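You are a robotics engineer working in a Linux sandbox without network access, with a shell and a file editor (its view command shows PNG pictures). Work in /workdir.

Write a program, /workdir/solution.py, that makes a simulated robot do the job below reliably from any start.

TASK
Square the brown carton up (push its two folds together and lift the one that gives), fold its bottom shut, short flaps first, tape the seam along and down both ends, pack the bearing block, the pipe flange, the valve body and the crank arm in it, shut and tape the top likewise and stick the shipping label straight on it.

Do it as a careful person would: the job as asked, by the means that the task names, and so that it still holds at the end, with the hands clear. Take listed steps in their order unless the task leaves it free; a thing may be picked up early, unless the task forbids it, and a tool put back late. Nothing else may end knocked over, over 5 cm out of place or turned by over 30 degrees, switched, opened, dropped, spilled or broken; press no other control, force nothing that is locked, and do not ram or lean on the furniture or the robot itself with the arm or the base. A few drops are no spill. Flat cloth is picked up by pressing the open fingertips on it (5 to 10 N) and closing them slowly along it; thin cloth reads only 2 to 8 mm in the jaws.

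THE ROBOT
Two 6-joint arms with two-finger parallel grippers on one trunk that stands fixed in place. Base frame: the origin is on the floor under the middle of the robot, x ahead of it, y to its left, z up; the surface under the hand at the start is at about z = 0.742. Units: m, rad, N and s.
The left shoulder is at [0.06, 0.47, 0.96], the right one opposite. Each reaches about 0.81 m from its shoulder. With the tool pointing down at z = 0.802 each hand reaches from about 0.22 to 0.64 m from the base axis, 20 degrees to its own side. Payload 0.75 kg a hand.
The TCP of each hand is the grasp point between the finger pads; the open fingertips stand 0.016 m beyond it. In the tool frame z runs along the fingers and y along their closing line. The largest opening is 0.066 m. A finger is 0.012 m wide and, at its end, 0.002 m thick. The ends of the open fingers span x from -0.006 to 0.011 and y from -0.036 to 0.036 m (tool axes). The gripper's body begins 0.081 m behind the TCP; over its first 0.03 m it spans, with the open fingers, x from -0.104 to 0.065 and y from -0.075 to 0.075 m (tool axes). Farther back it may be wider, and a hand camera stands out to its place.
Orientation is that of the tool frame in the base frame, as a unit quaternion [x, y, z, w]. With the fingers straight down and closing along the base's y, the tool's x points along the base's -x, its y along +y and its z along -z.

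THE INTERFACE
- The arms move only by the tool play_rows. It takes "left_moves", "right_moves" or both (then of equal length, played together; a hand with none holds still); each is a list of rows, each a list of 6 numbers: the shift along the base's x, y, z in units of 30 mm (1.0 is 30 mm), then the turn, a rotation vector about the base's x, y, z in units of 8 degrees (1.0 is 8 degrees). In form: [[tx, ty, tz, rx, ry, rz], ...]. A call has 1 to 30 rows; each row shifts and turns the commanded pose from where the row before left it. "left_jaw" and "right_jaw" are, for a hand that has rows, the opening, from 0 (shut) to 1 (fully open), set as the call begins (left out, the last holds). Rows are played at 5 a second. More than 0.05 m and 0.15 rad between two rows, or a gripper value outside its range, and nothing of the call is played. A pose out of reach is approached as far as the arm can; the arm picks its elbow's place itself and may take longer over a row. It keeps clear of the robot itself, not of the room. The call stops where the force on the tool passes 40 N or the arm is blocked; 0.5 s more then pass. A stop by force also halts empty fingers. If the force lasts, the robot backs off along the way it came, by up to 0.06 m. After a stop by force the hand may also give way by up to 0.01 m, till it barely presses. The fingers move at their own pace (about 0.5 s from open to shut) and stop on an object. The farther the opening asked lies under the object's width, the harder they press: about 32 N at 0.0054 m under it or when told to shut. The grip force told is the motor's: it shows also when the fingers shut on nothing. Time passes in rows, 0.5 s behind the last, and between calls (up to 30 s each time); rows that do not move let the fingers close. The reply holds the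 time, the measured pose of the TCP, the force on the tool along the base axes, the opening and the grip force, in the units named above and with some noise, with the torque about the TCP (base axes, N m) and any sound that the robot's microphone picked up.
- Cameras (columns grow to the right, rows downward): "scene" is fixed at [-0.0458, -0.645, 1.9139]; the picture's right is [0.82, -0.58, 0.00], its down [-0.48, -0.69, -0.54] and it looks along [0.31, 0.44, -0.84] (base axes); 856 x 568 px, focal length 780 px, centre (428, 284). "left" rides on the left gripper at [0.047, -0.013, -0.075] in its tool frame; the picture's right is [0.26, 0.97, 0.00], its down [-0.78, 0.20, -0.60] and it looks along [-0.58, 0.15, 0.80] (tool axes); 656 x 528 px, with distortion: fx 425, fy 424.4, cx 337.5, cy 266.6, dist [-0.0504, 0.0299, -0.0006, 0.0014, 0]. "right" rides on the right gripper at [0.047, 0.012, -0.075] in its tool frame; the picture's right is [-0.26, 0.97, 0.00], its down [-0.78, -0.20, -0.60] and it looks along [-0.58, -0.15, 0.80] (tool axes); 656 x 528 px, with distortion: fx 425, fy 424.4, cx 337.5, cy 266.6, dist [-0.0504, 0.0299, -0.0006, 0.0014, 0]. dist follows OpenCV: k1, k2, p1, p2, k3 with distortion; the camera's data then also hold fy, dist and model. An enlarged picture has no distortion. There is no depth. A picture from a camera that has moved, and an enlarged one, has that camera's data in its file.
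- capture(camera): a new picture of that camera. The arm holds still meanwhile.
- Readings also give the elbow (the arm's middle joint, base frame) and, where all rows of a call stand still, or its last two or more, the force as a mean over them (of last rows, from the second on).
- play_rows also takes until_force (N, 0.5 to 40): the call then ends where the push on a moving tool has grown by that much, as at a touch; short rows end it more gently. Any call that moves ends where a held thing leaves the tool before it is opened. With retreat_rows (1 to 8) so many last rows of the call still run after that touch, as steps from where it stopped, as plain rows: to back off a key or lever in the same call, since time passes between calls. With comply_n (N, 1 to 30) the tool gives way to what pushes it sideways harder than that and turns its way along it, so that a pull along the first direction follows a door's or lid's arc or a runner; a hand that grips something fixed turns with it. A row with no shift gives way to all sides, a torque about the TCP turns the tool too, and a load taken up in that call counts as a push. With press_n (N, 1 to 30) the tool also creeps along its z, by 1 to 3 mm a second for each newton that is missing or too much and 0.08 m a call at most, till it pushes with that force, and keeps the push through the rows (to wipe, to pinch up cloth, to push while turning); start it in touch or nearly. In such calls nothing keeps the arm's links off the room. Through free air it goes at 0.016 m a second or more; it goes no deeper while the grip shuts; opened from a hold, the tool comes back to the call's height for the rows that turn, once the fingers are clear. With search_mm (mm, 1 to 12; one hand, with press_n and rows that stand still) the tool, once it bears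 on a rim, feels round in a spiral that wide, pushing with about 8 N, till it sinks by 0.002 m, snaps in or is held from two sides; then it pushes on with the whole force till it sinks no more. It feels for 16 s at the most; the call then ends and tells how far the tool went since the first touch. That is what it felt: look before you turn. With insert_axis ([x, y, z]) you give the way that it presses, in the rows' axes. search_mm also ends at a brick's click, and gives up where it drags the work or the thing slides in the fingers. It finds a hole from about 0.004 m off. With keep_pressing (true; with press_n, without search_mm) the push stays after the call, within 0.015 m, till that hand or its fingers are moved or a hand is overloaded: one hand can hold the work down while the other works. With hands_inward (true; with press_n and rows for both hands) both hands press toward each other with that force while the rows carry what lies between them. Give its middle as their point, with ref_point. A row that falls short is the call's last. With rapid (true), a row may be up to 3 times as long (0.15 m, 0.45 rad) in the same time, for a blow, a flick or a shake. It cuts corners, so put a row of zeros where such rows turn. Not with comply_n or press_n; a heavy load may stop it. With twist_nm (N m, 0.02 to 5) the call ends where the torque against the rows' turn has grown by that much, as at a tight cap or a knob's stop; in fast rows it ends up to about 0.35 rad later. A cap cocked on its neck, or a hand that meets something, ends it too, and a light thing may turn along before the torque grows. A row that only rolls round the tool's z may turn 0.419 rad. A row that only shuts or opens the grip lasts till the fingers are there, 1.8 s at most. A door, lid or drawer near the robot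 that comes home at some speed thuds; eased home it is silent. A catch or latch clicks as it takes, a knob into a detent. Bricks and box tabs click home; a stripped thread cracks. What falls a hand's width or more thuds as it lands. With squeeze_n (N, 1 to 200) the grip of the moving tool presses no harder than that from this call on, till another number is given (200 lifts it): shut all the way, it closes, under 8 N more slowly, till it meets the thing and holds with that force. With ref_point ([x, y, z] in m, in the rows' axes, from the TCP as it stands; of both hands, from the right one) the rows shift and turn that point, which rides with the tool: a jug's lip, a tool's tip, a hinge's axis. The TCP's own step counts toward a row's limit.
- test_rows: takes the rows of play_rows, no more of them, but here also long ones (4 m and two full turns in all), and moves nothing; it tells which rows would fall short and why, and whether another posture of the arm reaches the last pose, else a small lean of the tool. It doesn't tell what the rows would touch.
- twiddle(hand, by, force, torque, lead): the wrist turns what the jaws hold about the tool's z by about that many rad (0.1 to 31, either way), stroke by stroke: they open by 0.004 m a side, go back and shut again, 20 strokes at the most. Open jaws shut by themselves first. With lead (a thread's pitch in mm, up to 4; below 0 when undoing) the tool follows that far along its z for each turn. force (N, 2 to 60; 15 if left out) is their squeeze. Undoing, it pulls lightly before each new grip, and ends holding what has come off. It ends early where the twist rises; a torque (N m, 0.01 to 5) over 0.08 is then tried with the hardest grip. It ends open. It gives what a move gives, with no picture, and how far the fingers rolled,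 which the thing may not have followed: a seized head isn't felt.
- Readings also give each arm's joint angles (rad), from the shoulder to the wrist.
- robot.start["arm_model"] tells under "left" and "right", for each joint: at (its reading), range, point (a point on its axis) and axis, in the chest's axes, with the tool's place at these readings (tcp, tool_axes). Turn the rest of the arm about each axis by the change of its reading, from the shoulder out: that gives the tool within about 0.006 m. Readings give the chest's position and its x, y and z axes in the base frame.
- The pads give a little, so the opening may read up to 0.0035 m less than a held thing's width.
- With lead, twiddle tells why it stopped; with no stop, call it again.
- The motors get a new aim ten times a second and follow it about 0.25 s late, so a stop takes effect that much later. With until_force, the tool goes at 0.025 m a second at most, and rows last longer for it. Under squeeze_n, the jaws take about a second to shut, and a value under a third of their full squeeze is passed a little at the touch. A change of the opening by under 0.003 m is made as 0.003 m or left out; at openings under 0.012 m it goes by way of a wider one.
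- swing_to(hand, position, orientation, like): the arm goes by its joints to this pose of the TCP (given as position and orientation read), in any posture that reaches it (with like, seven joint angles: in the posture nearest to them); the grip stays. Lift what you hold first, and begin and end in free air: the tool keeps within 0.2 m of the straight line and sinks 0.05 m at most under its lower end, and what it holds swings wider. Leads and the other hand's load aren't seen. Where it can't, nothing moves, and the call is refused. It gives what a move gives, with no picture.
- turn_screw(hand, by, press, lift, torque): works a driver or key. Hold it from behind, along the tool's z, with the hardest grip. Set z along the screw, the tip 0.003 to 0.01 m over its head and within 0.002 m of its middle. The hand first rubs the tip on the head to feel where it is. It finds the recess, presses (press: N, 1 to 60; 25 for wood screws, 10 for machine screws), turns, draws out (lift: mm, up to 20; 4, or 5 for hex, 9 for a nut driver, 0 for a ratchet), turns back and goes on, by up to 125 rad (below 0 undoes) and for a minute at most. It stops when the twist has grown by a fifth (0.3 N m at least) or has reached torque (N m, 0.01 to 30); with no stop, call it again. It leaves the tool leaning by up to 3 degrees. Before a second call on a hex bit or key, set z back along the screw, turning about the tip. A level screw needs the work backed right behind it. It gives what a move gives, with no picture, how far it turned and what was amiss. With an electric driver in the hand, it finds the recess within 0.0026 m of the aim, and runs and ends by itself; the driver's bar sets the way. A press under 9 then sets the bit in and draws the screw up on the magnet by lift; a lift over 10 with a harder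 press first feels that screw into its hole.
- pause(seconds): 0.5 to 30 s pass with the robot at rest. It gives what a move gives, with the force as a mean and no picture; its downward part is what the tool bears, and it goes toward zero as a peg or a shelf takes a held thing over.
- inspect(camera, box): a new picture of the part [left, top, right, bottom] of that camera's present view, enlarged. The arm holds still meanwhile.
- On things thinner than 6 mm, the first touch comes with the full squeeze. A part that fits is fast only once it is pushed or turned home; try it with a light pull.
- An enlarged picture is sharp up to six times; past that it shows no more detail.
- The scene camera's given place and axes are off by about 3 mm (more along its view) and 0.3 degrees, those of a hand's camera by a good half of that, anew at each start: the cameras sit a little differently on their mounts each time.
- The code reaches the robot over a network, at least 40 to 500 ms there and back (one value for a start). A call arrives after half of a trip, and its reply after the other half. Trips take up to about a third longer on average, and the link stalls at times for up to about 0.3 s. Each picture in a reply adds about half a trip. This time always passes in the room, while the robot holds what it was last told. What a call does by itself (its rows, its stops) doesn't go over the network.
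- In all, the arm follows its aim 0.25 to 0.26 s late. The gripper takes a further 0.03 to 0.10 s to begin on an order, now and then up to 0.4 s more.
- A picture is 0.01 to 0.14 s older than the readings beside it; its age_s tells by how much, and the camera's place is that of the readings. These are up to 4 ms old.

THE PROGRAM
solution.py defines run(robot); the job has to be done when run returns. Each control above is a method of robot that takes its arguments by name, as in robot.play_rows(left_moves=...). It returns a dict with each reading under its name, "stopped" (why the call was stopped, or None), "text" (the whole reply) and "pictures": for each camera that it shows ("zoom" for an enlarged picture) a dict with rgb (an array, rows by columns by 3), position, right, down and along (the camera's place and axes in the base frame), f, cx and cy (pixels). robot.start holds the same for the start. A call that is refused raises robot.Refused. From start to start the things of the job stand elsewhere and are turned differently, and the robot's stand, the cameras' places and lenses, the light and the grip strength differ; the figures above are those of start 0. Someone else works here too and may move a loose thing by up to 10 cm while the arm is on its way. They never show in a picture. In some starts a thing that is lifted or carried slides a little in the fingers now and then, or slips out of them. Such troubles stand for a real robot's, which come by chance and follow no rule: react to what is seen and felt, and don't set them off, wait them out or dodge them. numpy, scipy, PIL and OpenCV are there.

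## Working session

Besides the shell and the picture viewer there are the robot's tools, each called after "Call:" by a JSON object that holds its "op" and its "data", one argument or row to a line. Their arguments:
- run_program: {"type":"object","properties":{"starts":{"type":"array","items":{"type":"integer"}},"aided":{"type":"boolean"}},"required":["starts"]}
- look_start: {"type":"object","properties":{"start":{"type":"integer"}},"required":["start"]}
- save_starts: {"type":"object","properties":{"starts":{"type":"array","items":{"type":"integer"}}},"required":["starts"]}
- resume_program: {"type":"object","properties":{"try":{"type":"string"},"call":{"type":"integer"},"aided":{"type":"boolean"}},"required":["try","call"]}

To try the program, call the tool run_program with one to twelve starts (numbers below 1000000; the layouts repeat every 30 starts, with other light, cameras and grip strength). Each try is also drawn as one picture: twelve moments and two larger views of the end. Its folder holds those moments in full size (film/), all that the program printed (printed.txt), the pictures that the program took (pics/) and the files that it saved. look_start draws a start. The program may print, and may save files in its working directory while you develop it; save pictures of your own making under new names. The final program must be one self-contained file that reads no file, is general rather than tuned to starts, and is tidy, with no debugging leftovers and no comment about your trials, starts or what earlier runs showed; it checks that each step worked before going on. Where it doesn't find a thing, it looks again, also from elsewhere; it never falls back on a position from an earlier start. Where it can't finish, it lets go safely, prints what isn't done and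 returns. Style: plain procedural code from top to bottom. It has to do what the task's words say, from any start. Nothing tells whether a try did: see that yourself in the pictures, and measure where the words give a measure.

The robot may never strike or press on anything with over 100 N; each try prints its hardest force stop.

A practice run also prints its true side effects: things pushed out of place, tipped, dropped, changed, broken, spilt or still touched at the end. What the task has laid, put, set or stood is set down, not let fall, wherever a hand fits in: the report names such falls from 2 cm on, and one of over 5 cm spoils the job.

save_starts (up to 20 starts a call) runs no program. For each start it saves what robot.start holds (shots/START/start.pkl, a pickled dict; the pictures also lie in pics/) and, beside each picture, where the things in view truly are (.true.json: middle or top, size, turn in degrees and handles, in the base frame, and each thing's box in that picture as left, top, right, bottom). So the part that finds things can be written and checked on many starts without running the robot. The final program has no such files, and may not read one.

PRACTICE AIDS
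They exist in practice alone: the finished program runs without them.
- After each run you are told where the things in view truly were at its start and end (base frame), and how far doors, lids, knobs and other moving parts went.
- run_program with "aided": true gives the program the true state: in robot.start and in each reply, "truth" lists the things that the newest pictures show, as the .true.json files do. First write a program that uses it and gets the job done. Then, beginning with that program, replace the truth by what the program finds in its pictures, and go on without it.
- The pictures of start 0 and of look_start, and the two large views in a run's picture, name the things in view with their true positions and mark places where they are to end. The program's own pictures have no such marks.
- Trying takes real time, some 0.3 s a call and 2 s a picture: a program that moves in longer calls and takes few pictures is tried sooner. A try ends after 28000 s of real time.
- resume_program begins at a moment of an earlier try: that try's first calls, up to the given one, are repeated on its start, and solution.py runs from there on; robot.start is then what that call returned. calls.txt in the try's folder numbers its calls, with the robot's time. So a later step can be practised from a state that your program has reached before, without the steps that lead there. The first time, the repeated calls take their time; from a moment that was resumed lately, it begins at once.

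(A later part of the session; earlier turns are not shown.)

```bash
cd /workdir; wc -l src/*.py; cat src/geom.py; cat src/motion.py
```

```text
  245 src/carton.py
   65 src/dev.py
   44 src/dev0.py
  125 src/flaps.py
  126 src/geom.py
   83 src/gun.py
  339 src/motion.py
  178 src/square.py
   93 src/survey.py
  295 src/vision.py
 1593 total
import numpy as np
import cv2
from scipy.spatial.transform import Rotation

HANDS = ("left", "right")
SIDE = {"left": 1.0, "right": -1.0}
EX, EY, EZ = np.eye(3)
DEG = np.pi / 180
TABLE_Z = 0.740
MAT_Z = 0.742


def vec(*a):
    return np.array(a, float)


def unit(v):
    return np.asarray(v, float) / max(np.linalg.norm(v), 1e-12)


def rot(v):
    return cv2.Rodrigues(np.asarray(v, float).reshape(3, 1))[0]


def rotvec(R):
    return Rotation.from_matrix(R).as_rotvec()


def wrap(a):
    return (a + np.pi) % (2 * np.pi) - np.pi


def pose(p=(0, 0, 0), R=None):
    T = np.eye(4)
    T[:3, 3] = p
    if R is not None:
        T[:3, :3] = R
    return T


def inv(T):
    return pose(-T[:3, :3].T @ T[:3, 3], T[:3, :3].T)


def at(T, p):
    return np.asarray(p, float) @ T[:3, :3].T + T[:3, 3]


def shifted(T, d):
    return pose(T[:3, 3] + d, T[:3, :3])


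def turned(T, v, about):
    R = rot(v)
    return pose(about + R @ (T[:3, 3] - about), R @ T[:3, :3])


def blend(A, B, s):
    return pose(A[:3, 3] + s * (B[:3, 3] - A[:3, 3]), rot(s * rotvec(B[:3, :3] @ A[:3, :3].T)) @ A[:3, :3])


def gap(A, B):
    return np.linalg.norm(A[:3, 3] - B[:3, 3]), np.linalg.norm(rotvec(B[:3, :3] @ A[:3, :3].T))


def axes(z, y):
    """Tool axes with the fingers along z and their closing line as near to y as can be."""
    z = unit(z)
    x = unit(np.cross(y, z))
    return np.column_stack([x, np.cross(z, x), z])


# ---------------------------------------------------------------- arm model

UPPER_ARM, FOREARM, HAND_LENGTH, ELBOW_OFFSET = 0.3058, 0.300, 0.1997, 0.1959
JOINT_LOW = vec(-3.054, -1.815, 0.035, -3.054, -1.833, -3.054)
JOINT_HIGH = vec(3.054, 1.222, 3.107, 3.054, 2.199, 3.054)


def shoulder(hand):
    return vec(0.06, 0.47 * SIDE[hand], 0.96)


def ry(a):
    c, s = np.cos(a), np.sin(a)
    return np.array([[c, 0, s], [0, 1, 0], [-s, 0, c]])


def rz(a):
    c, s = np.cos(a), np.sin(a)
    return np.array([[c, -s, 0], [s, c, 0], [0, 0, 1]])


def arm_chain(hand, q):
    """Tool pose, and a point and the axis of each joint, for six joint angles."""
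    s = -SIDE[hand]
    R0 = rz(s * q[0])
    base = shoulder(hand)
    elbow = base + R0 @ ry(q[1] + ELBOW_OFFSET)[:, 2] * UPPER_ARM
    R2 = R0 @ ry(q[1] + q[2])
    wrist = elbow + R2[:, 2] * FOREARM
    R3 = R2 @ rz(s * q[3])
    R5 = R3 @ ry(q[4]) @ rz(s * q[5])
    points = np.array([base, base, elbow, wrist, wrist, wrist])
    dirs = np.array([s * EZ, R0[:, 1], R0[:, 1], s * R2[:, 2], R3[:, 1], s * R5[:, 2]])
    return pose(wrist + R5[:, 2] * HAND_LENGTH, R5), points, dirs


def arm_solutions(hand, T):
    """The elbow-up joint angles for a tool pose, wrist bent down first; none where it is out of reach."""
    s = -SIDE[hand]
    w = T[:3, 3] - T[:3, 2] * HAND_LENGTH - shoulder(hand)
    r, d = np.hypot(w[0], w[1]), np.linalg.norm(w)
    if d >= UPPER_ARM + FOREARM or d < 0.05:
        return []
    bend = np.arccos((d * d - UPPER_ARM ** 2 - FOREARM ** 2) / (2 * UPPER_ARM * FOREARM))
    upper = np.arctan2(r, w[2]) - np.arctan2(FOREARM * np.sin(bend), UPPER_ARM + FOREARM * np.cos(bend))
    yaw = np.arctan2(w[1], w[0])
    M = (rz(yaw) @ ry(upper + bend)).T @ T[:3, :3]
    a, b, c = np.arctan2(M[1, 2], M[0, 2]), np.arccos(np.clip(M[2, 2], -1, 1)), np.arctan2(M[2, 1], -M[2, 0])
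    first = [s * yaw, upper - ELBOW_OFFSET, bend + ELBOW_OFFSET]
    return [vec(*first, s * a, b, s * c)]


def reach(hand, T):
    return np.linalg.norm(T[:3, 3] - T[:3, 2] * HAND_LENGTH - shoulder(hand))
from vision import *

# ---------------------------------------------------------------- moving

JAW = 0.066
TIP = vec(0.004, 0, 0.016)
STIFFNESS = vec(48, 200, 200, 70, 37, 10)
HAND_HULL = np.vstack([block((-0.002, -0.036, 0.016), (0.010, 0.036, 0.016))[::2], block((-0.040, -0.076, -0.110), (0.035, 0.076, -0.075)),
                       block((-0.110, -0.030, -0.135), (0.065, 0.030, -0.075))])
STICKING = vec(0.25, 0.70, 0.42, 0.15, 0.05, 0.22) * DEG


class Trouble(Exception):
    """A step that can't be finished."""


def note(*a):
    pass


def begin(robot):
    S = {"robot": robot, "reply": robot.start, "errors": np.zeros(len(ERRORS_SPREAD)), "errors cov": np.diag(ERRORS_SPREAD ** 2),
         "order": {}, "aim": {}, "joints": {}, "heading": {}, "push": {}, "pushing": {}, "bias": {},
         "point": {hand: TIP for hand in HANDS}, "load": {hand: (TIP, 0.0) for hand in HANDS}}
    for hand in HANDS:
        resume_from_here(S, hand)
    return S


def read_pose(S, hand):
    reply = S["reply"]
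    return pose(reply[hand + "_position"], Rotation.from_quat(reply[hand + "_orientation"]).as_matrix())


def offsets(S, hand):
    return S["errors"][ERRORS_AT[hand]:ERRORS_AT[hand] + 6]


def tool(S, hand):
    """Where the tool truly is."""
    q = read_joints(S["reply"], hand)
    return arm_chain(hand, q + offsets(S, hand))[0] @ inv(arm_chain(hand, q)[0]) @ read_pose(S, hand)


def tip(S, hand):
    return at(tool(S, hand), TIP)


def tip_pose(p, R):
    return pose(p - R @ TIP, R)


def width(S, hand):
    return S["reply"][hand + "_grip_width"]


def resume_from_here(S, hand):
    S["order"][hand] = read_pose(S, hand)
    S["aim"][hand] = tool(S, hand)
    S["joints"][hand] = read_joints(S["reply"], hand) + offsets(S, hand)
    S["heading"][hand], S["bias"][hand] = np.zeros(6), np.zeros(6)
    S["push"][hand] = S["pushing"][hand] = np.zeros(3)


def joints_for(hand, T, near):
    found = [near + wrap(q - near) for q in arm_solutions(hand, T)]
    return min(found, key=lambda q: np.abs(q - near)[3:].sum()) if found else near


def ease(hand, poses):
    """How well inside its reach and its joints' ranges the arm can keep along the poses (1 is well), and its first joint angles."""
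    margin = min(1.0, (0.602 - max(reach(hand, T) for T in poses)) / 0.05)
    best = (min(margin, 0.0) - 9, None)
    for first in arm_solutions(hand, poses[0]):
        qs = [first]
        for T in poses[1:]:
            qs.append(joints_for(hand, T, qs[-1]))
        qs = np.array(qs)
        room = np.minimum(qs - JOINT_LOW, JOINT_HIGH - qs).min(0) / (vec(20, 12, 20, 35, 20, 35) * DEG)
        straight = np.abs(qs[:, 4]).min() / (25 * DEG)
        best = max(best, (min(margin, room.min(), straight) - 0.01 * np.abs(qs[:, [3, 5]]).mean(), first), key=lambda b: b[0])
    return best


def blend_push(S, hand, share):
    return S["pushing"][hand] + share * (S["push"][hand] - S["pushing"][hand])


def orders_for(S, hand, path):
    """The poses to command so that the tool truly follows the path: each joint is led by its friction."""
    q, heading, bias, orders = S["joints"][hand], S["heading"][hand], S["bias"][hand], []
    for T in path:
        q, before = joints_for(hand, T, q), q
        heading = np.clip(heading + (q - before) / (0.25 * STICKING), -1, 1)
        model, points, dirs = arm_chain(hand, q)
        push = blend_push(S, hand, (len(orders) + 1) / len(path))
        load = np.clip(np.hypot(*(points[3] - points[0])[:2]) / 0.45, 0.55, 1.05)
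        led = q - offsets(S, hand) + STICKING * vec(1, load, 1, 1, 1, 1) * heading
        middle, weight = S["load"][hand]
        torques = np.cross(dirs, at(T, S["point"][hand]) - points) @ push + np.cross(dirs, at(T, middle) - points)[:, 2] * weight
        order = arm_chain(hand, led + torques / STIFFNESS)[0] @ inv(model) @ T
        orders.append((pose(order[:3, 3] + bias[:3], rot(bias[3:]) @ order[:3, :3]), q, heading))
    return orders


def follow(S, left=None, right=None, jaws=None, **options):
    """Play paths of true tool poses, one pose to a row. Returns why they were cut short, or None."""
    paths = {hand: list(path) for hand, path in zip(HANDS, (left, right)) if path is not None}
    count = max(len(path) for path in paths.values())
    paths = {hand: path + path[-1:] * (count - len(path)) for hand, path in paths.items()}
    done = 0
    while done < count:
        orders = {hand: orders_for(S, hand, path[done:done + 30]) for hand, path in paths.items()}
        rows, used = {hand: [] for hand in paths}, 0
        for k in range(min(30, count - done)):
            gaps = [gap(S["order"][hand], orders[hand][k][0]) for hand in paths]
            parts = min(30, max(1, *(int(np.ceil(max(d / 0.048, a / 0.145))) for d, a in gaps)))
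            if len(rows[next(iter(paths))]) + parts > 30:
                break
            for hand in paths:
                A, (B, S["joints"][hand], S["heading"][hand]) = S["order"][hand], orders[hand][k]
                row = np.concatenate([(B[:3, 3] - A[:3, 3]) / 0.03, rotvec(B[:3, :3] @ A[:3, :3].T) / (8 * DEG)]) / parts
                rows[hand] += [row.tolist()] * parts
                S["order"][hand], S["aim"][hand] = B, paths[hand][done + k]
            used += 1
        call = dict(options)
        for hand in paths:
            call[hand + "_moves"] = rows[hand]
            if jaws and hand in jaws and done == 0:
                call[hand + "_jaw"] = float(np.clip(jaws[hand] / JAW, 0, 1))
        S["reply"] = S["robot"].play_rows(**call)
        done += used
        S["pushing"].update({hand: S["push"][hand] for hand in paths})
        for hand in paths:
            measured = read_joints(S["reply"], hand) + offsets(S, hand)
            if np.abs(measured - S["joints"][hand]).max() > 1.0:
                note("posture differs", hand, measured / DEG, S["joints"][hand] / DEG)
                S["joints"][hand] = joints_for(hand, S["aim"][hand], measured)
        if S["reply"]["stopped"]:
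            note("stopped", S["reply"]["stopped"])
            for hand in HANDS:
                resume_from_here(S, hand)
            return S["reply"]["stopped"]
    return None


def move(S, left=None, right=None, step=0.035, turn=0.14, **options):
    """Straight lines through one pose or a list of poses for each hand; lists are walked side by side."""
    goals = {hand: [g] if isinstance(g, np.ndarray) else list(g) for hand, g in zip(HANDS, (left, right)) if g is not None}
    paths, last = {hand: [] for hand in goals}, dict(S["aim"])
    for k in range(max(len(g) for g in goals.values())):
        ahead = {hand: g[min(k, len(g) - 1)] for hand, g in goals.items()}
        count = max(1, *(int(np.ceil(max(np.divide(gap(last[hand], T), (step, turn))) - 1e-6)) for hand, T in ahead.items()))
        for hand, T in ahead.items():
            paths[hand] += [blend(last[hand], T, (i + 1) / count) for i in range(count)]
            last[hand] = T
    return follow(S, **paths, **options)


def hull(T):
    return at(T, HAND_HULL)


def hand_solids(opening):
    """The two fingers, then the rest of the hand, in the tool's frame."""
    finger = np.where(BOX_CORNERS[:, 2:] > 0, block((-0.002, 0, 0), (0.010, 0.003, 0.016)), block((-0.032, 0, -0.045), (0.028, 0.024, 0)))
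    side = [finger + (0, opening / 2, 0), block((-0.032, opening / 2, -0.081), (0.028, opening / 2 + 0.028, -0.045))]
    return np.array([part * vec(1, s, 1) for part in side for s in (1, -1)] + [
        block((-0.040, -0.076, -0.111), (0.035, 0.076, -0.079)), block((0.030, -0.030, -0.095), (0.066, 0.030, -0.062)),
        block((-0.112, -0.030, -0.137), (-0.040, 0.030, -0.086)), block((-0.036, -0.036, -0.230), (0.036, 0.036, -0.111))])


def clearance(ours, theirs):
    """The least distance between two sets of blocks, a little short if anything; negative where they overlap."""
    edges = np.vstack([(s[:, [1, 2, 4]] - s[:, :1]).reshape(-1, 3) for s in (ours, theirs)])
    edges /= np.linalg.norm(edges, axis=1, keepdims=True) * np.where(edges @ (0.9, 0.3, 0.1) < 0, -1, 1)[:, None]
    edges = edges[np.unique(np.round(edges, 1) @ (441, 21, 1), return_index=True)[1]]
    i, j = np.triu_indices(len(edges), 1)
    ways = np.vstack([edges, np.cross(edges[i], edges[j]), edges[i] + edges[j], edges[i] - edges[j]])
    ways /= np.maximum(np.linalg.norm(ways, axis=1, keepdims=True), 1e-9)
    a, b = ours @ ways.T, theirs @ ways.T
    return np.maximum(a.min(1)[:, None] - b.max(1)[None], b.min(1)[None] - a.max(1)[:, None]).max(2).min()


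def best_of(options, *ratings):
    """The option whose worst rating is the best, and that rating; the cheaper ratings come first, ties go to the earlier option."""
    best = (None, -np.inf)
    for option in options:
        score = 1.0
        for rating in ratings:
            score = min(score, rating(option))
            if score <= best[1]:
                break
        else:
            best = (option, score)
            if score >= 0.95:
                break
    return best


def free_path(S, hand, T, floor):
    """From the aim to T: the wrist goes straight, or over a hump to keep the hand above the floor, and its joints turn evenly."""
    q0, q = S["joints"][hand], arm_solutions(hand, T)[0]
    a, b = (P[:3, 3] - HAND_LENGTH * P[:3, 2] for P in (S["aim"][hand], T))
    count = int(np.ceil(max(np.linalg.norm(b - a) / 0.035 + abs(q - q0)[3:5].sum() / 0.25, abs(q - q0)[3:].sum() / 0.13, 2)))
    lowest = min(hull(S["aim"][hand])[:, 2].min(), hull(T)[:, 2].min(), floor)
    path = []
    for s in np.arange(1, count) / count:
        wrist, P = a + s * (b - a), None
        for _ in range(2):
            if P is not None:
                wrist = wrist + EZ * max(0.0, min(floor, lowest + 0.5 * min(s, 1 - s)) - hull(P)[:, 2].min())
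            out = wrist - shoulder(hand)
            wrist = shoulder(hand) + unit(out) * min(np.linalg.norm(out), 0.60)
            arm = arm_solutions(hand, pose(wrist + HAND_LENGTH * EZ))[0]
            P = arm_chain(hand, np.concatenate([arm[:3], (q0 + s * (q - q0))[3:]]))[0]
        path.append(P)
    return path + [T]


def travel(S, left=None, right=None, floor=0.86, **options):
    """Through free air to the first of the poses that each hand is to take, in the posture that suits them all."""
    paths = {}
    for hand, goal in zip(HANDS, (left, right)):
        if goal is not None:
            poses = [goal] if isinstance(goal, np.ndarray) else goal
            if not arm_solutions(hand, poses[0]):
                raise Trouble("the %s hand can't reach its work" % hand)
            paths[hand] = free_path(S, hand, poses[0], floor)
    return follow(S, **paths, **options)


def go(S, hand, goal, jaw=None, **options):
    return move(S, **{hand: goal}, jaws=None if jaw is None else {hand: jaw}, **options)


def set_jaw(S, hand, opening, rows=3, **options):
    follow(S, **{hand: [S["aim"][hand]] * rows}, jaws={hand: opening}, **options)
    return width(S, hand)


def lag(S, hand):
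    """How far the tool is from its aim: shift and turn."""
    A, T = S["aim"][hand], tool(S, hand)
    return np.concatenate([A[:3, 3] - T[:3, 3], rotvec(A[:3, :3] @ T[:3, :3].T)])


def settle(S, *hands, within=0.002, tries=3):
    """In free air, take out what the soft joints leave between the aim and the tool."""
    for _ in range(tries):
        off = [hand for hand in hands if np.linalg.norm(lag(S, hand)[:3]) > within or np.linalg.norm(lag(S, hand)[3:]) > 0.03]
        if not off:
            return
        for hand in off:
            miss = joints_for(hand, tool(S, hand), S["joints"][hand]) - S["joints"][hand]
            S["heading"][hand] = np.clip(S["heading"][hand] - miss / (0.25 * STICKING) * (np.abs(miss) > 0.12 * DEG), -1, 1)
            limit = np.repeat([0.045, 0.16], 3)
            S["bias"][hand] = np.clip(S["bias"][hand] + 0.8 * lag(S, hand), -limit, limit)
        follow(S, **{hand: [S["aim"][hand]] for hand in off})


def feel(S, hand, way, limit, step=0.002, behind=0.0035):
    """Creep along a way till the tool stays behind its aim. Returns whether it met something."""
    start, before = S["aim"][hand], lag(S, hand)[:3] @ way
    for distance in np.arange(step, limit + step / 2, step):
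        if follow(S, **{hand: [shifted(start, distance * way)]}) or lag(S, hand)[:3] @ way - before > behind:
            return True
    return False


def strongest_push(S, hand, way):
    """The most that the soft joints give along a way before the arm counts as blocked."""
    model, points, dirs = arm_chain(hand, S["joints"][hand])
    J = np.cross(dirs, model[:3, 3] - points)
    return 0.056 / np.linalg.norm(J.T @ (J @ way / STIFFNESS))


def point_lag(S, hand):
    return at(S["aim"][hand], S["point"][hand]) - at(tool(S, hand), S["point"][hand])


def missing_force(S, hand, behind=None):
    """The further push that would bring a lagging tool to its aim."""
    model, points, dirs = arm_chain(hand, S["joints"][hand])
    J = np.cross(dirs, at(model, S["point"][hand]) - points)
    return np.linalg.solve(J.T @ (J / STIFFNESS[:, None]) + 0.0015 * np.eye(3), point_lag(S, hand) if behind is None else behind)


def bear_along(S, steps, most=6.0, step=0.008):
    """Take each hand through its (pose, expected push) steps; what it lags is made up for by pushing harder, up to a limit."""
    extra = {hand: np.zeros(3) for hand in steps}
    for k in range(len(next(iter(steps.values())))):
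        for hand in steps:
            S["push"][hand] = steps[hand][k][1] + extra[hand]
        if move(S, **{hand: steps[hand][k][0] for hand in steps}, step=step):
            return False
        for hand in steps:
            note("bear", hand, k, S["push"][hand], lag(S, hand)[:3] * 1000)
            extra[hand] = extra[hand] + 0.8 * missing_force(S, hand)
            extra[hand] *= min(1.0, most / max(np.linalg.norm(extra[hand]), 1e-9))
    return True


def rest(S, seconds=0.5):
    S["reply"] = S["robot"].pause(seconds=seconds)


def look(S, camera):
    return make_view(S, camera, S["robot"].capture(camera=camera)["pictures"][camera], S["reply"])


def look_closely(S, points):
    """An enlarged picture of the scene camera round these points."""
    picture = S["scene"]
    h, w = picture["rgb"].shape[:2]
    uv = project(picture, points)
    size = min(max(np.ptp(uv[:, 0]) / w, np.ptp(uv[:, 1]) / h, 1 / 6) * vec(w, h), vec(w, h), key=lambda s: s[0])
    corner = np.clip((uv.min(0) + uv.max(0) - size) / 2, 0, vec(w, h) - size)
    box = [int(round(v)) for v in (*corner, *(corner + size))]
    return make_view(S, "scene", S["robot"].inspect(camera="scene", box=box)["pictures"]["zoom"], S["reply"])


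def leaning(tilt, towards, closing):
    """Tool axes with the fingers down, leant by tilt so that they point towards a bearing, closing along another."""
    z = vec(np.sin(tilt) * np.cos(towards), np.sin(tilt) * np.sin(towards), -np.cos(tilt))
    lean = rot(unit(np.cross(-EZ, z)) * abs(tilt))
    return lean @ axes(-EZ, vec(np.cos(closing), np.sin(closing), 0))


def parked(hand):
    return pose((0.27, 0.40 * SIDE[hand], 1.0), axes(-EZ, EY))


def peek(*a, **k):
    pass


def show_fit(*a, **k):
    pass
```

```bash
cd /workdir; cat src/carton.py; cat /tmp/t.py
```

```text
from survey import *

# ---------------------------------------------------------------- finding the carton in any stance

FLAP_KEYS = [(wall, end) for end in (-1, 1) for wall in WALLS]
SHUT = np.pi / 2


def carton_state(stance, x, y, yaw, fold=np.pi / 2, flaps=None):
    return {"stance": stance, "place": vec(x, y, yaw), "fold": fold, "flaps": dict(flaps or {})}


def middle_frame(box):
    """Frame in the middle between the walls, with the axes of the carton's own."""
    x, y, yaw = box["place"]
    tip_, z = {"lying": (0.0, BOARD + WIDTH / 2 * np.sin(box["fold"])), "bottom up": (-np.pi / 2, HALF_LONG + FLAP),
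               "upright": (-np.pi / 2, HALF_LONG + BOARD / 2)}[box["stance"]]
    return pose((x, y, MAT_Z + z), rz(yaw - np.pi / 2) @ rot(EX * tip_))


def front_frame(box):
    return middle_frame(box) @ pose(-WIDTH / 2 * vec(np.cos(box["fold"]), 0, np.sin(box["fold"])))


def box_solids(box):
    return carton_solids(front_frame(box), box["fold"], box["flaps"])


def surface_points(solids, count=5):
    """Points spread through a set of blocks."""
    share = np.random.default_rng(0).uniform(0.04, 0.96, (len(solids), count * count, 3))
    return (solids[:, :1] + np.einsum("kni,kij->knj", share, solids[:, [4, 2, 1]] - solids[:, :1])).reshape(-1, 3)


def best_place(views, name, points, centre, shifts, turns):
    """The shift and turn about the centre that put the most of the points on the colour in all views, and that share."""
    best = (-1.0, None, None)
    for turn in turns:
        moved = ((points - centre) @ rz(turn).T + centre)[None] + shifts[:, None]
        total = 0.0
        for view in views:
            known = np.where(view["hidden"] > 0, np.float32(0.6), colour(view, name))
            total = total + sample(cv2.copyMakeBorder(known, 1, 1, 1, 1, cv2.BORDER_CONSTANT, value=0.5), project(view, moved) + 1).mean(1)
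        total = total / len(views) - 0.05 * np.linalg.norm(shifts, axis=1) - 0.01 * abs(turn)
        best = max(best, (total.max(), shifts[np.argmax(total)], turn), key=lambda b: b[0])
    return best[1], best[2], best[0]


def shift_grid(span, step):
    line = np.arange(-round(span / step), round(span / step) + 1) * step
    return np.array([(x, y, 0.0) for x in line for y in line])


def fit_carton(S, box, views, loose=(), fold_spread=0.1):
    """Fit the carton's place, the angle of its walls and of the loose flaps. Returns it and the share of its outline that agrees."""
    def state(x):
        return carton_state(box["stance"], *x[:4], box["flaps"] | dict(zip(loose, x[4:])))

    def attempt(start):
        sigma = np.concatenate([vec(0.03, 0.03, 0.15, fold_spread), np.full(len(loose), 0.3)])
        x, _, counts = fit_outlines(S, lambda x: [("card", box_solids(state(x)))], start, sigma, views, (30, 20, 12, 8, 5, 4), 8)
        return state(x), counts[:, 1].sum() / max(counts[:, 0].sum(), 60)

    start = np.concatenate([box["place"], [box["fold"]], [box["flaps"].get(key, 0.0) for key in loose]])
    found = attempt(start)
    if found[1] < 0.7:
        shift, turn, _ = best_place(views, "card", surface_points(box_solids(box), 3), middle_frame(box)[:3, 3], shift_grid(0.13, 0.013),
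                                    np.arange(-40, 41, 8) * DEG)
        start[:3] += (shift[0], shift[1], turn)
        found = max(found, attempt(start), key=lambda f: f[1])
    note("carton fit", found[0]["place"][:2], found[0]["place"][2] / DEG, found[0]["fold"] / DEG, [found[0]["flaps"][k] / DEG for k in loose], found[1])
    return found


def lookout(hand, target, swing=0.0, distance=0.40):
    """A pose on the hand's own side from which its camera sees the target."""
    bearing = np.arctan2(*(target - shoulder(hand))[1::-1]) + swing
    return viewing_pose(hand, target, distance, leaning(15 * DEG, bearing, bearing + np.pi / 2))


def find_carton(S, box, hands=HANDS, loose=(), fold_spread=0.1):
    """Look at the carton with these hands and the scene camera, from other places too if the first pictures don't settle it."""
    best = (box, 0.0)
    for swing in (0.0, 25 * DEG, -20 * DEG):
        target = middle_frame(best[0] if best[1] > 0.4 else box)[:3, 3]
        travel(S, **{hand: lookout(hand, target, SIDE[hand] * swing) for hand in hands}, floor=1.03)
        rest(S)
        views = [look(S, hand) for hand in hands] + [look_closely(S, target + block((-0.17, -0.2, -0.1), (0.17, 0.2, 0.14)))]
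        best = max(best, fit_carton(S, box, views, loose, fold_spread), key=lambda f: f[1])
        show_fit(views, [("card", box_solids(best[0]))])
        if best[1] > 0.6:
            break
    if best[1] < 0.4:
        raise Trouble("the carton can't be made out")
    S["box"] = best[0]
    return best[0]


# ---------------------------------------------------------------- standing the carton on end


def roof_grip(box, along, rolled):
    """The fingers reach over the upper long flap and pinch the wall behind its crease."""
    return front_frame(box) @ wall_frames(box["fold"])["back"] @ pose((along, -HALF_LONG - 0.001, -BOARD / 2), axes(EY, -EZ if rolled else EZ))


def standing_poses(box, goal, along, rolled):
    """The hand's way from the lying carton's roof to where the carton stands with that end up."""
    first, last = roof_grip(box, along, rolled), roof_grip(goal | {"fold": box["fold"]}, along, rolled)
    pitch, yaw = -np.pi / 2 * middle_frame(box)[:3, 0], goal["place"][2] - box["place"][2]
    poses = [shifted(first, -0.115 * first[:3, 2] + 0.10 * EZ), shifted(first, -0.115 * first[:3, 2]), first, shifted(first, 0.05 * EZ)]
    for s in np.linspace(0, 1, 9)[1:]:
        drop = (2 * HALF_LONG + FLAP) * np.sin(s * np.pi / 2) + (WIDTH + BOARD) * np.cos(s * np.pi / 2)
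        p = first[:3, 3] + s * (last[:3, 3] - first[:3, 3])
        poses.append(pose((p[0], p[1], MAT_Z + drop + 0.05), rz(s * s * yaw) @ rot(s * pitch) @ first[:3, :3]))
    return poses + [last, shifted(last, 0.11 * EZ)]


def stand_on_end(S, box, goal):
    """Take the lying carton by its roof and stand it up with its near end on top. Returns whether it stayed in the hand."""
    ways = [(hand, standing_poses(box, goal | {"place": goal["place"] - (0, 0, back)}, along, rolled))
            for hand in HANDS for back in (0, np.pi) for along in (0, -0.05, 0.05) for rolled in (False, True)]
    hand, poses = max(ways, key=lambda way: min(0.7, ease(*way)[0]))
    note("stand", hand, ease(hand, poses)[0])
    other = HANDS[1 - HANDS.index(hand)]
    travel(S, **{hand: poses, other: parked(other)}, floor=0.96, jaws={hand: 0.05})
    go(S, hand, poses[1])
    settle(S, hand)
    go(S, hand, poses[2], step=0.015)
    settle(S, hand, within=0.003)
    peek(S, "in")
    note("width", set_jaw(S, hand, 0.0, 5))
    go(S, hand, poses[3], step=0.012)
    peek(S, "up")
    go(S, hand, poses[4:8], step=0.02, turn=0.1)
    peek(S, "half")
    go(S, hand, poses[8:-2], step=0.02, turn=0.1)
    note("width", width(S, hand))
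    go(S, hand, shifted(poses[-2], 0.012 * EZ), step=0.012)
    settle(S, hand)
    peek(S, "over")
    feel(S, hand, -EZ, 0.024, behind=0.002)
    note("down", lag(S, hand), tool(S, hand)[:3, 3] - poses[-2][:3, 3])
    peek(S, "down")
    set_jaw(S, hand, 0.035)
    go(S, hand, shifted(S["aim"][hand], 0.115 * EZ), step=0.02)
    peek(S, "free")


# ---------------------------------------------------------------- turning the carton over between two hands

SIDE_GRIP = vec(0, 0.026, 0)


def bearing_of(v):
    return np.arctan2(v[1], v[0])


def flipping_frames(box, goal, sense):
    """Frames on the line between the hands, as the carton goes up, over and down, with the share of the turn."""
    start, end = middle_frame(box) @ pose(SIDE_GRIP), middle_frame(goal) @ pose(-SIDE_GRIP)
    corners = block((-LENGTH / 2, -HALF_LONG - BOARD, 0), (LENGTH / 2 + BOARD, HALF_LONG + FLAP, 0)) - SIDE_GRIP
    frames = []
    for s in np.linspace(0, 1, 15):
        R = rz(s * (goal["place"][2] - box["place"][2])) @ start[:3, :3] @ rz(sense * s * np.pi)
        p = start[:3, 3] + s * (end[:3, 3] - start[:3, 3])
        frames.append((pose((p[0], p[1], MAT_Z + 0.022 - (corners @ R[2]).min()), R), s))
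    return [(start, 0.0)] + frames + [(pose(end[:3, 3], frames[-1][0][:3, :3]), 1.0)]


def side_poses(hand, frames, tilt, aside, closing, turning):
    """A hand's fingertips on its long wall all the way: two of them that turn with the carton, or both as one pivot."""
    poses = []
    for T, s in frames:
        inward = SIDE[hand] * T[:3, 2]
        if turning:
            across = T[:3, :3] @ vec(np.cos(closing), np.sin(closing), 0)
            down = np.cross(inward, across) * np.sign(np.cos(closing)) * SIDE[hand]
            roll = tilt * np.cos(s * np.pi)
            R = axes(np.cos(roll) * inward + np.sin(roll) * down, across)
        else:
            R = leaning(np.pi / 2 - tilt, bearing_of(inward) + aside, bearing_of(inward) + aside + closing)
        poses.append(tip_pose(T[:3, 3] - inward * (WIDTH / 2 + BOARD + 0.005 * abs(R[:, 0] @ inward)), R))
    return poses


def plan_side(hand, frames, turning):
    def room(poses):
        worst = 1.0
        for k in (0, -1):
            body, T = at(poses[k], hand_solids(0.0)[2:].reshape(-1, 3)), frames[k][0]
            off = (T[:3, 3] - body) @ (SIDE[hand] * T[:3, 2]) - WIDTH / 2 - BOARD
            worst = min(worst, (body[:, 2].min() - 0.775) / 0.03, (off.min() if not turning else off[body[:, 2] < 0.95].min()) / 0.02)
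        return worst

    turns = [(t, 0, c) for t in (35, 28) for c in (0, 180, 20, 200, -20, 160)] if turning else [
        (t, a, c) for a in (0, 20, -20, 35, -35) for t in (35, 45, 25) for c in (90, -90, 45, -45, 135, -135)]
    return best_of((side_poses(hand, frames, *vec(*turn) * DEG, turning) for turn in turns), room, lambda poses: ease(hand, poses[::2])[0] / 0.7)


def plan_turn_over(box, goal):
    plans = []
    for sense in (1, -1):
        frames = flipping_frames(box, goal, sense)
        for turner in HANDS:
            sides = {hand: plan_side(hand, frames, hand == turner) for hand in HANDS}
            plans.append((min(side[1] for side in sides.values()), turner, frames, {hand: side[0] for hand, side in sides.items()}))
            note("turn over", sense, turner, [side[1] for side in sides.values()])
    return max(plans, key=lambda plan: plan[0])


def turn_over(S, box, goal, force=7.0):
    """Take the carton between the hands by its long walls, turn it and set it down. Returns whether it stayed between them."""
    _, turner, frames, poses = plan_turn_over(box, goal)

    def apart(k, out, up=0.0):
        return [shifted(poses[hand][k], up * EZ - SIDE[hand] * out * frames[k][0][:3, 2]) for hand in HANDS]

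    def squeeze(k, newton):
        S["push"] = {hand: SIDE[hand] * newton * frames[k][0][:3, 2] for hand in HANDS}

    def held():
        note("span", np.linalg.norm(tip(S, "left") - tip(S, "right")) - WIDTH - 2 * BOARD, lag(S, "left")[:3] * 1000, lag(S, "right")[:3] * 1000)
        return abs(np.linalg.norm(tip(S, "left") - tip(S, "right")) - WIDTH - 2 * BOARD) < 0.016

    travel(S, *apart(0, 0.045, 0.12), floor=0.96, jaws={hand: JAW * (hand == turner) for hand in HANDS})
    move(S, *apart(0, 0.035))
    move(S, *apart(0, 0.012), step=0.01)
    settle(S, *HANDS)
    move(S, *apart(0, 0.0), step=0.004)
    squeeze(0, force)
    follow(S, *([T] * 4 for T in apart(0, 0.0)))
    peek(S, "held")
    for k in range(1, len(frames)):
        kept = held()
        if not kept:
            break
        squeeze(k, force)
        move(S, *apart(k, 0.0, -0.004 * (k == len(frames) - 1)), step=0.008, turn=0.08)
        if k in (1, 5, 8, 12, 15): peek(S, "turn%d" % k)
    squeeze(k, 0.0)
    move(S, *(shifted(S["aim"][hand], -SIDE[hand] * 0.03 * frames[k][0][:3, 2]) for hand in HANDS), step=0.005)
    peek(S, "down")
    move(S, *(shifted(S["aim"][hand], 0.13 * EZ - SIDE[hand] * 0.02 * frames[k][0][:3, 2]) for hand in HANDS))
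    return kept
import sys; sys.path[:0]=['/workdir/src','/workdir/tools']
from gun import *
import carton,time
np.set_printoptions(precision=2,suppress=True,linewidth=200)
carton.note=print
for x,y,yaw in((.404,-.018,63.5),(.36,-.06,55),(.425,-.06,55),(.425,-.06,75),(.36,0,40)):
    box=carton_state('bottom up',x,y,yaw*DEG);t=time.time()
    sc,turner,fr,ps=plan_turn_over(box,carton_state('upright',x,-.06,55*DEG))
    print(x,y,yaw,sc,turner,time.time()-t,fr[0][0][:3,2],fr[0][0][2,3],fr[8][0][2,3],fr[-1][0][2,3])
    for h in HANDS: print(h,[ (arm_solutions(h,ps[h][k])[0]/DEG).round() for k in (0,8,-1)],ps[h][0][:3,2],ps[h][-1][:3,2])
```

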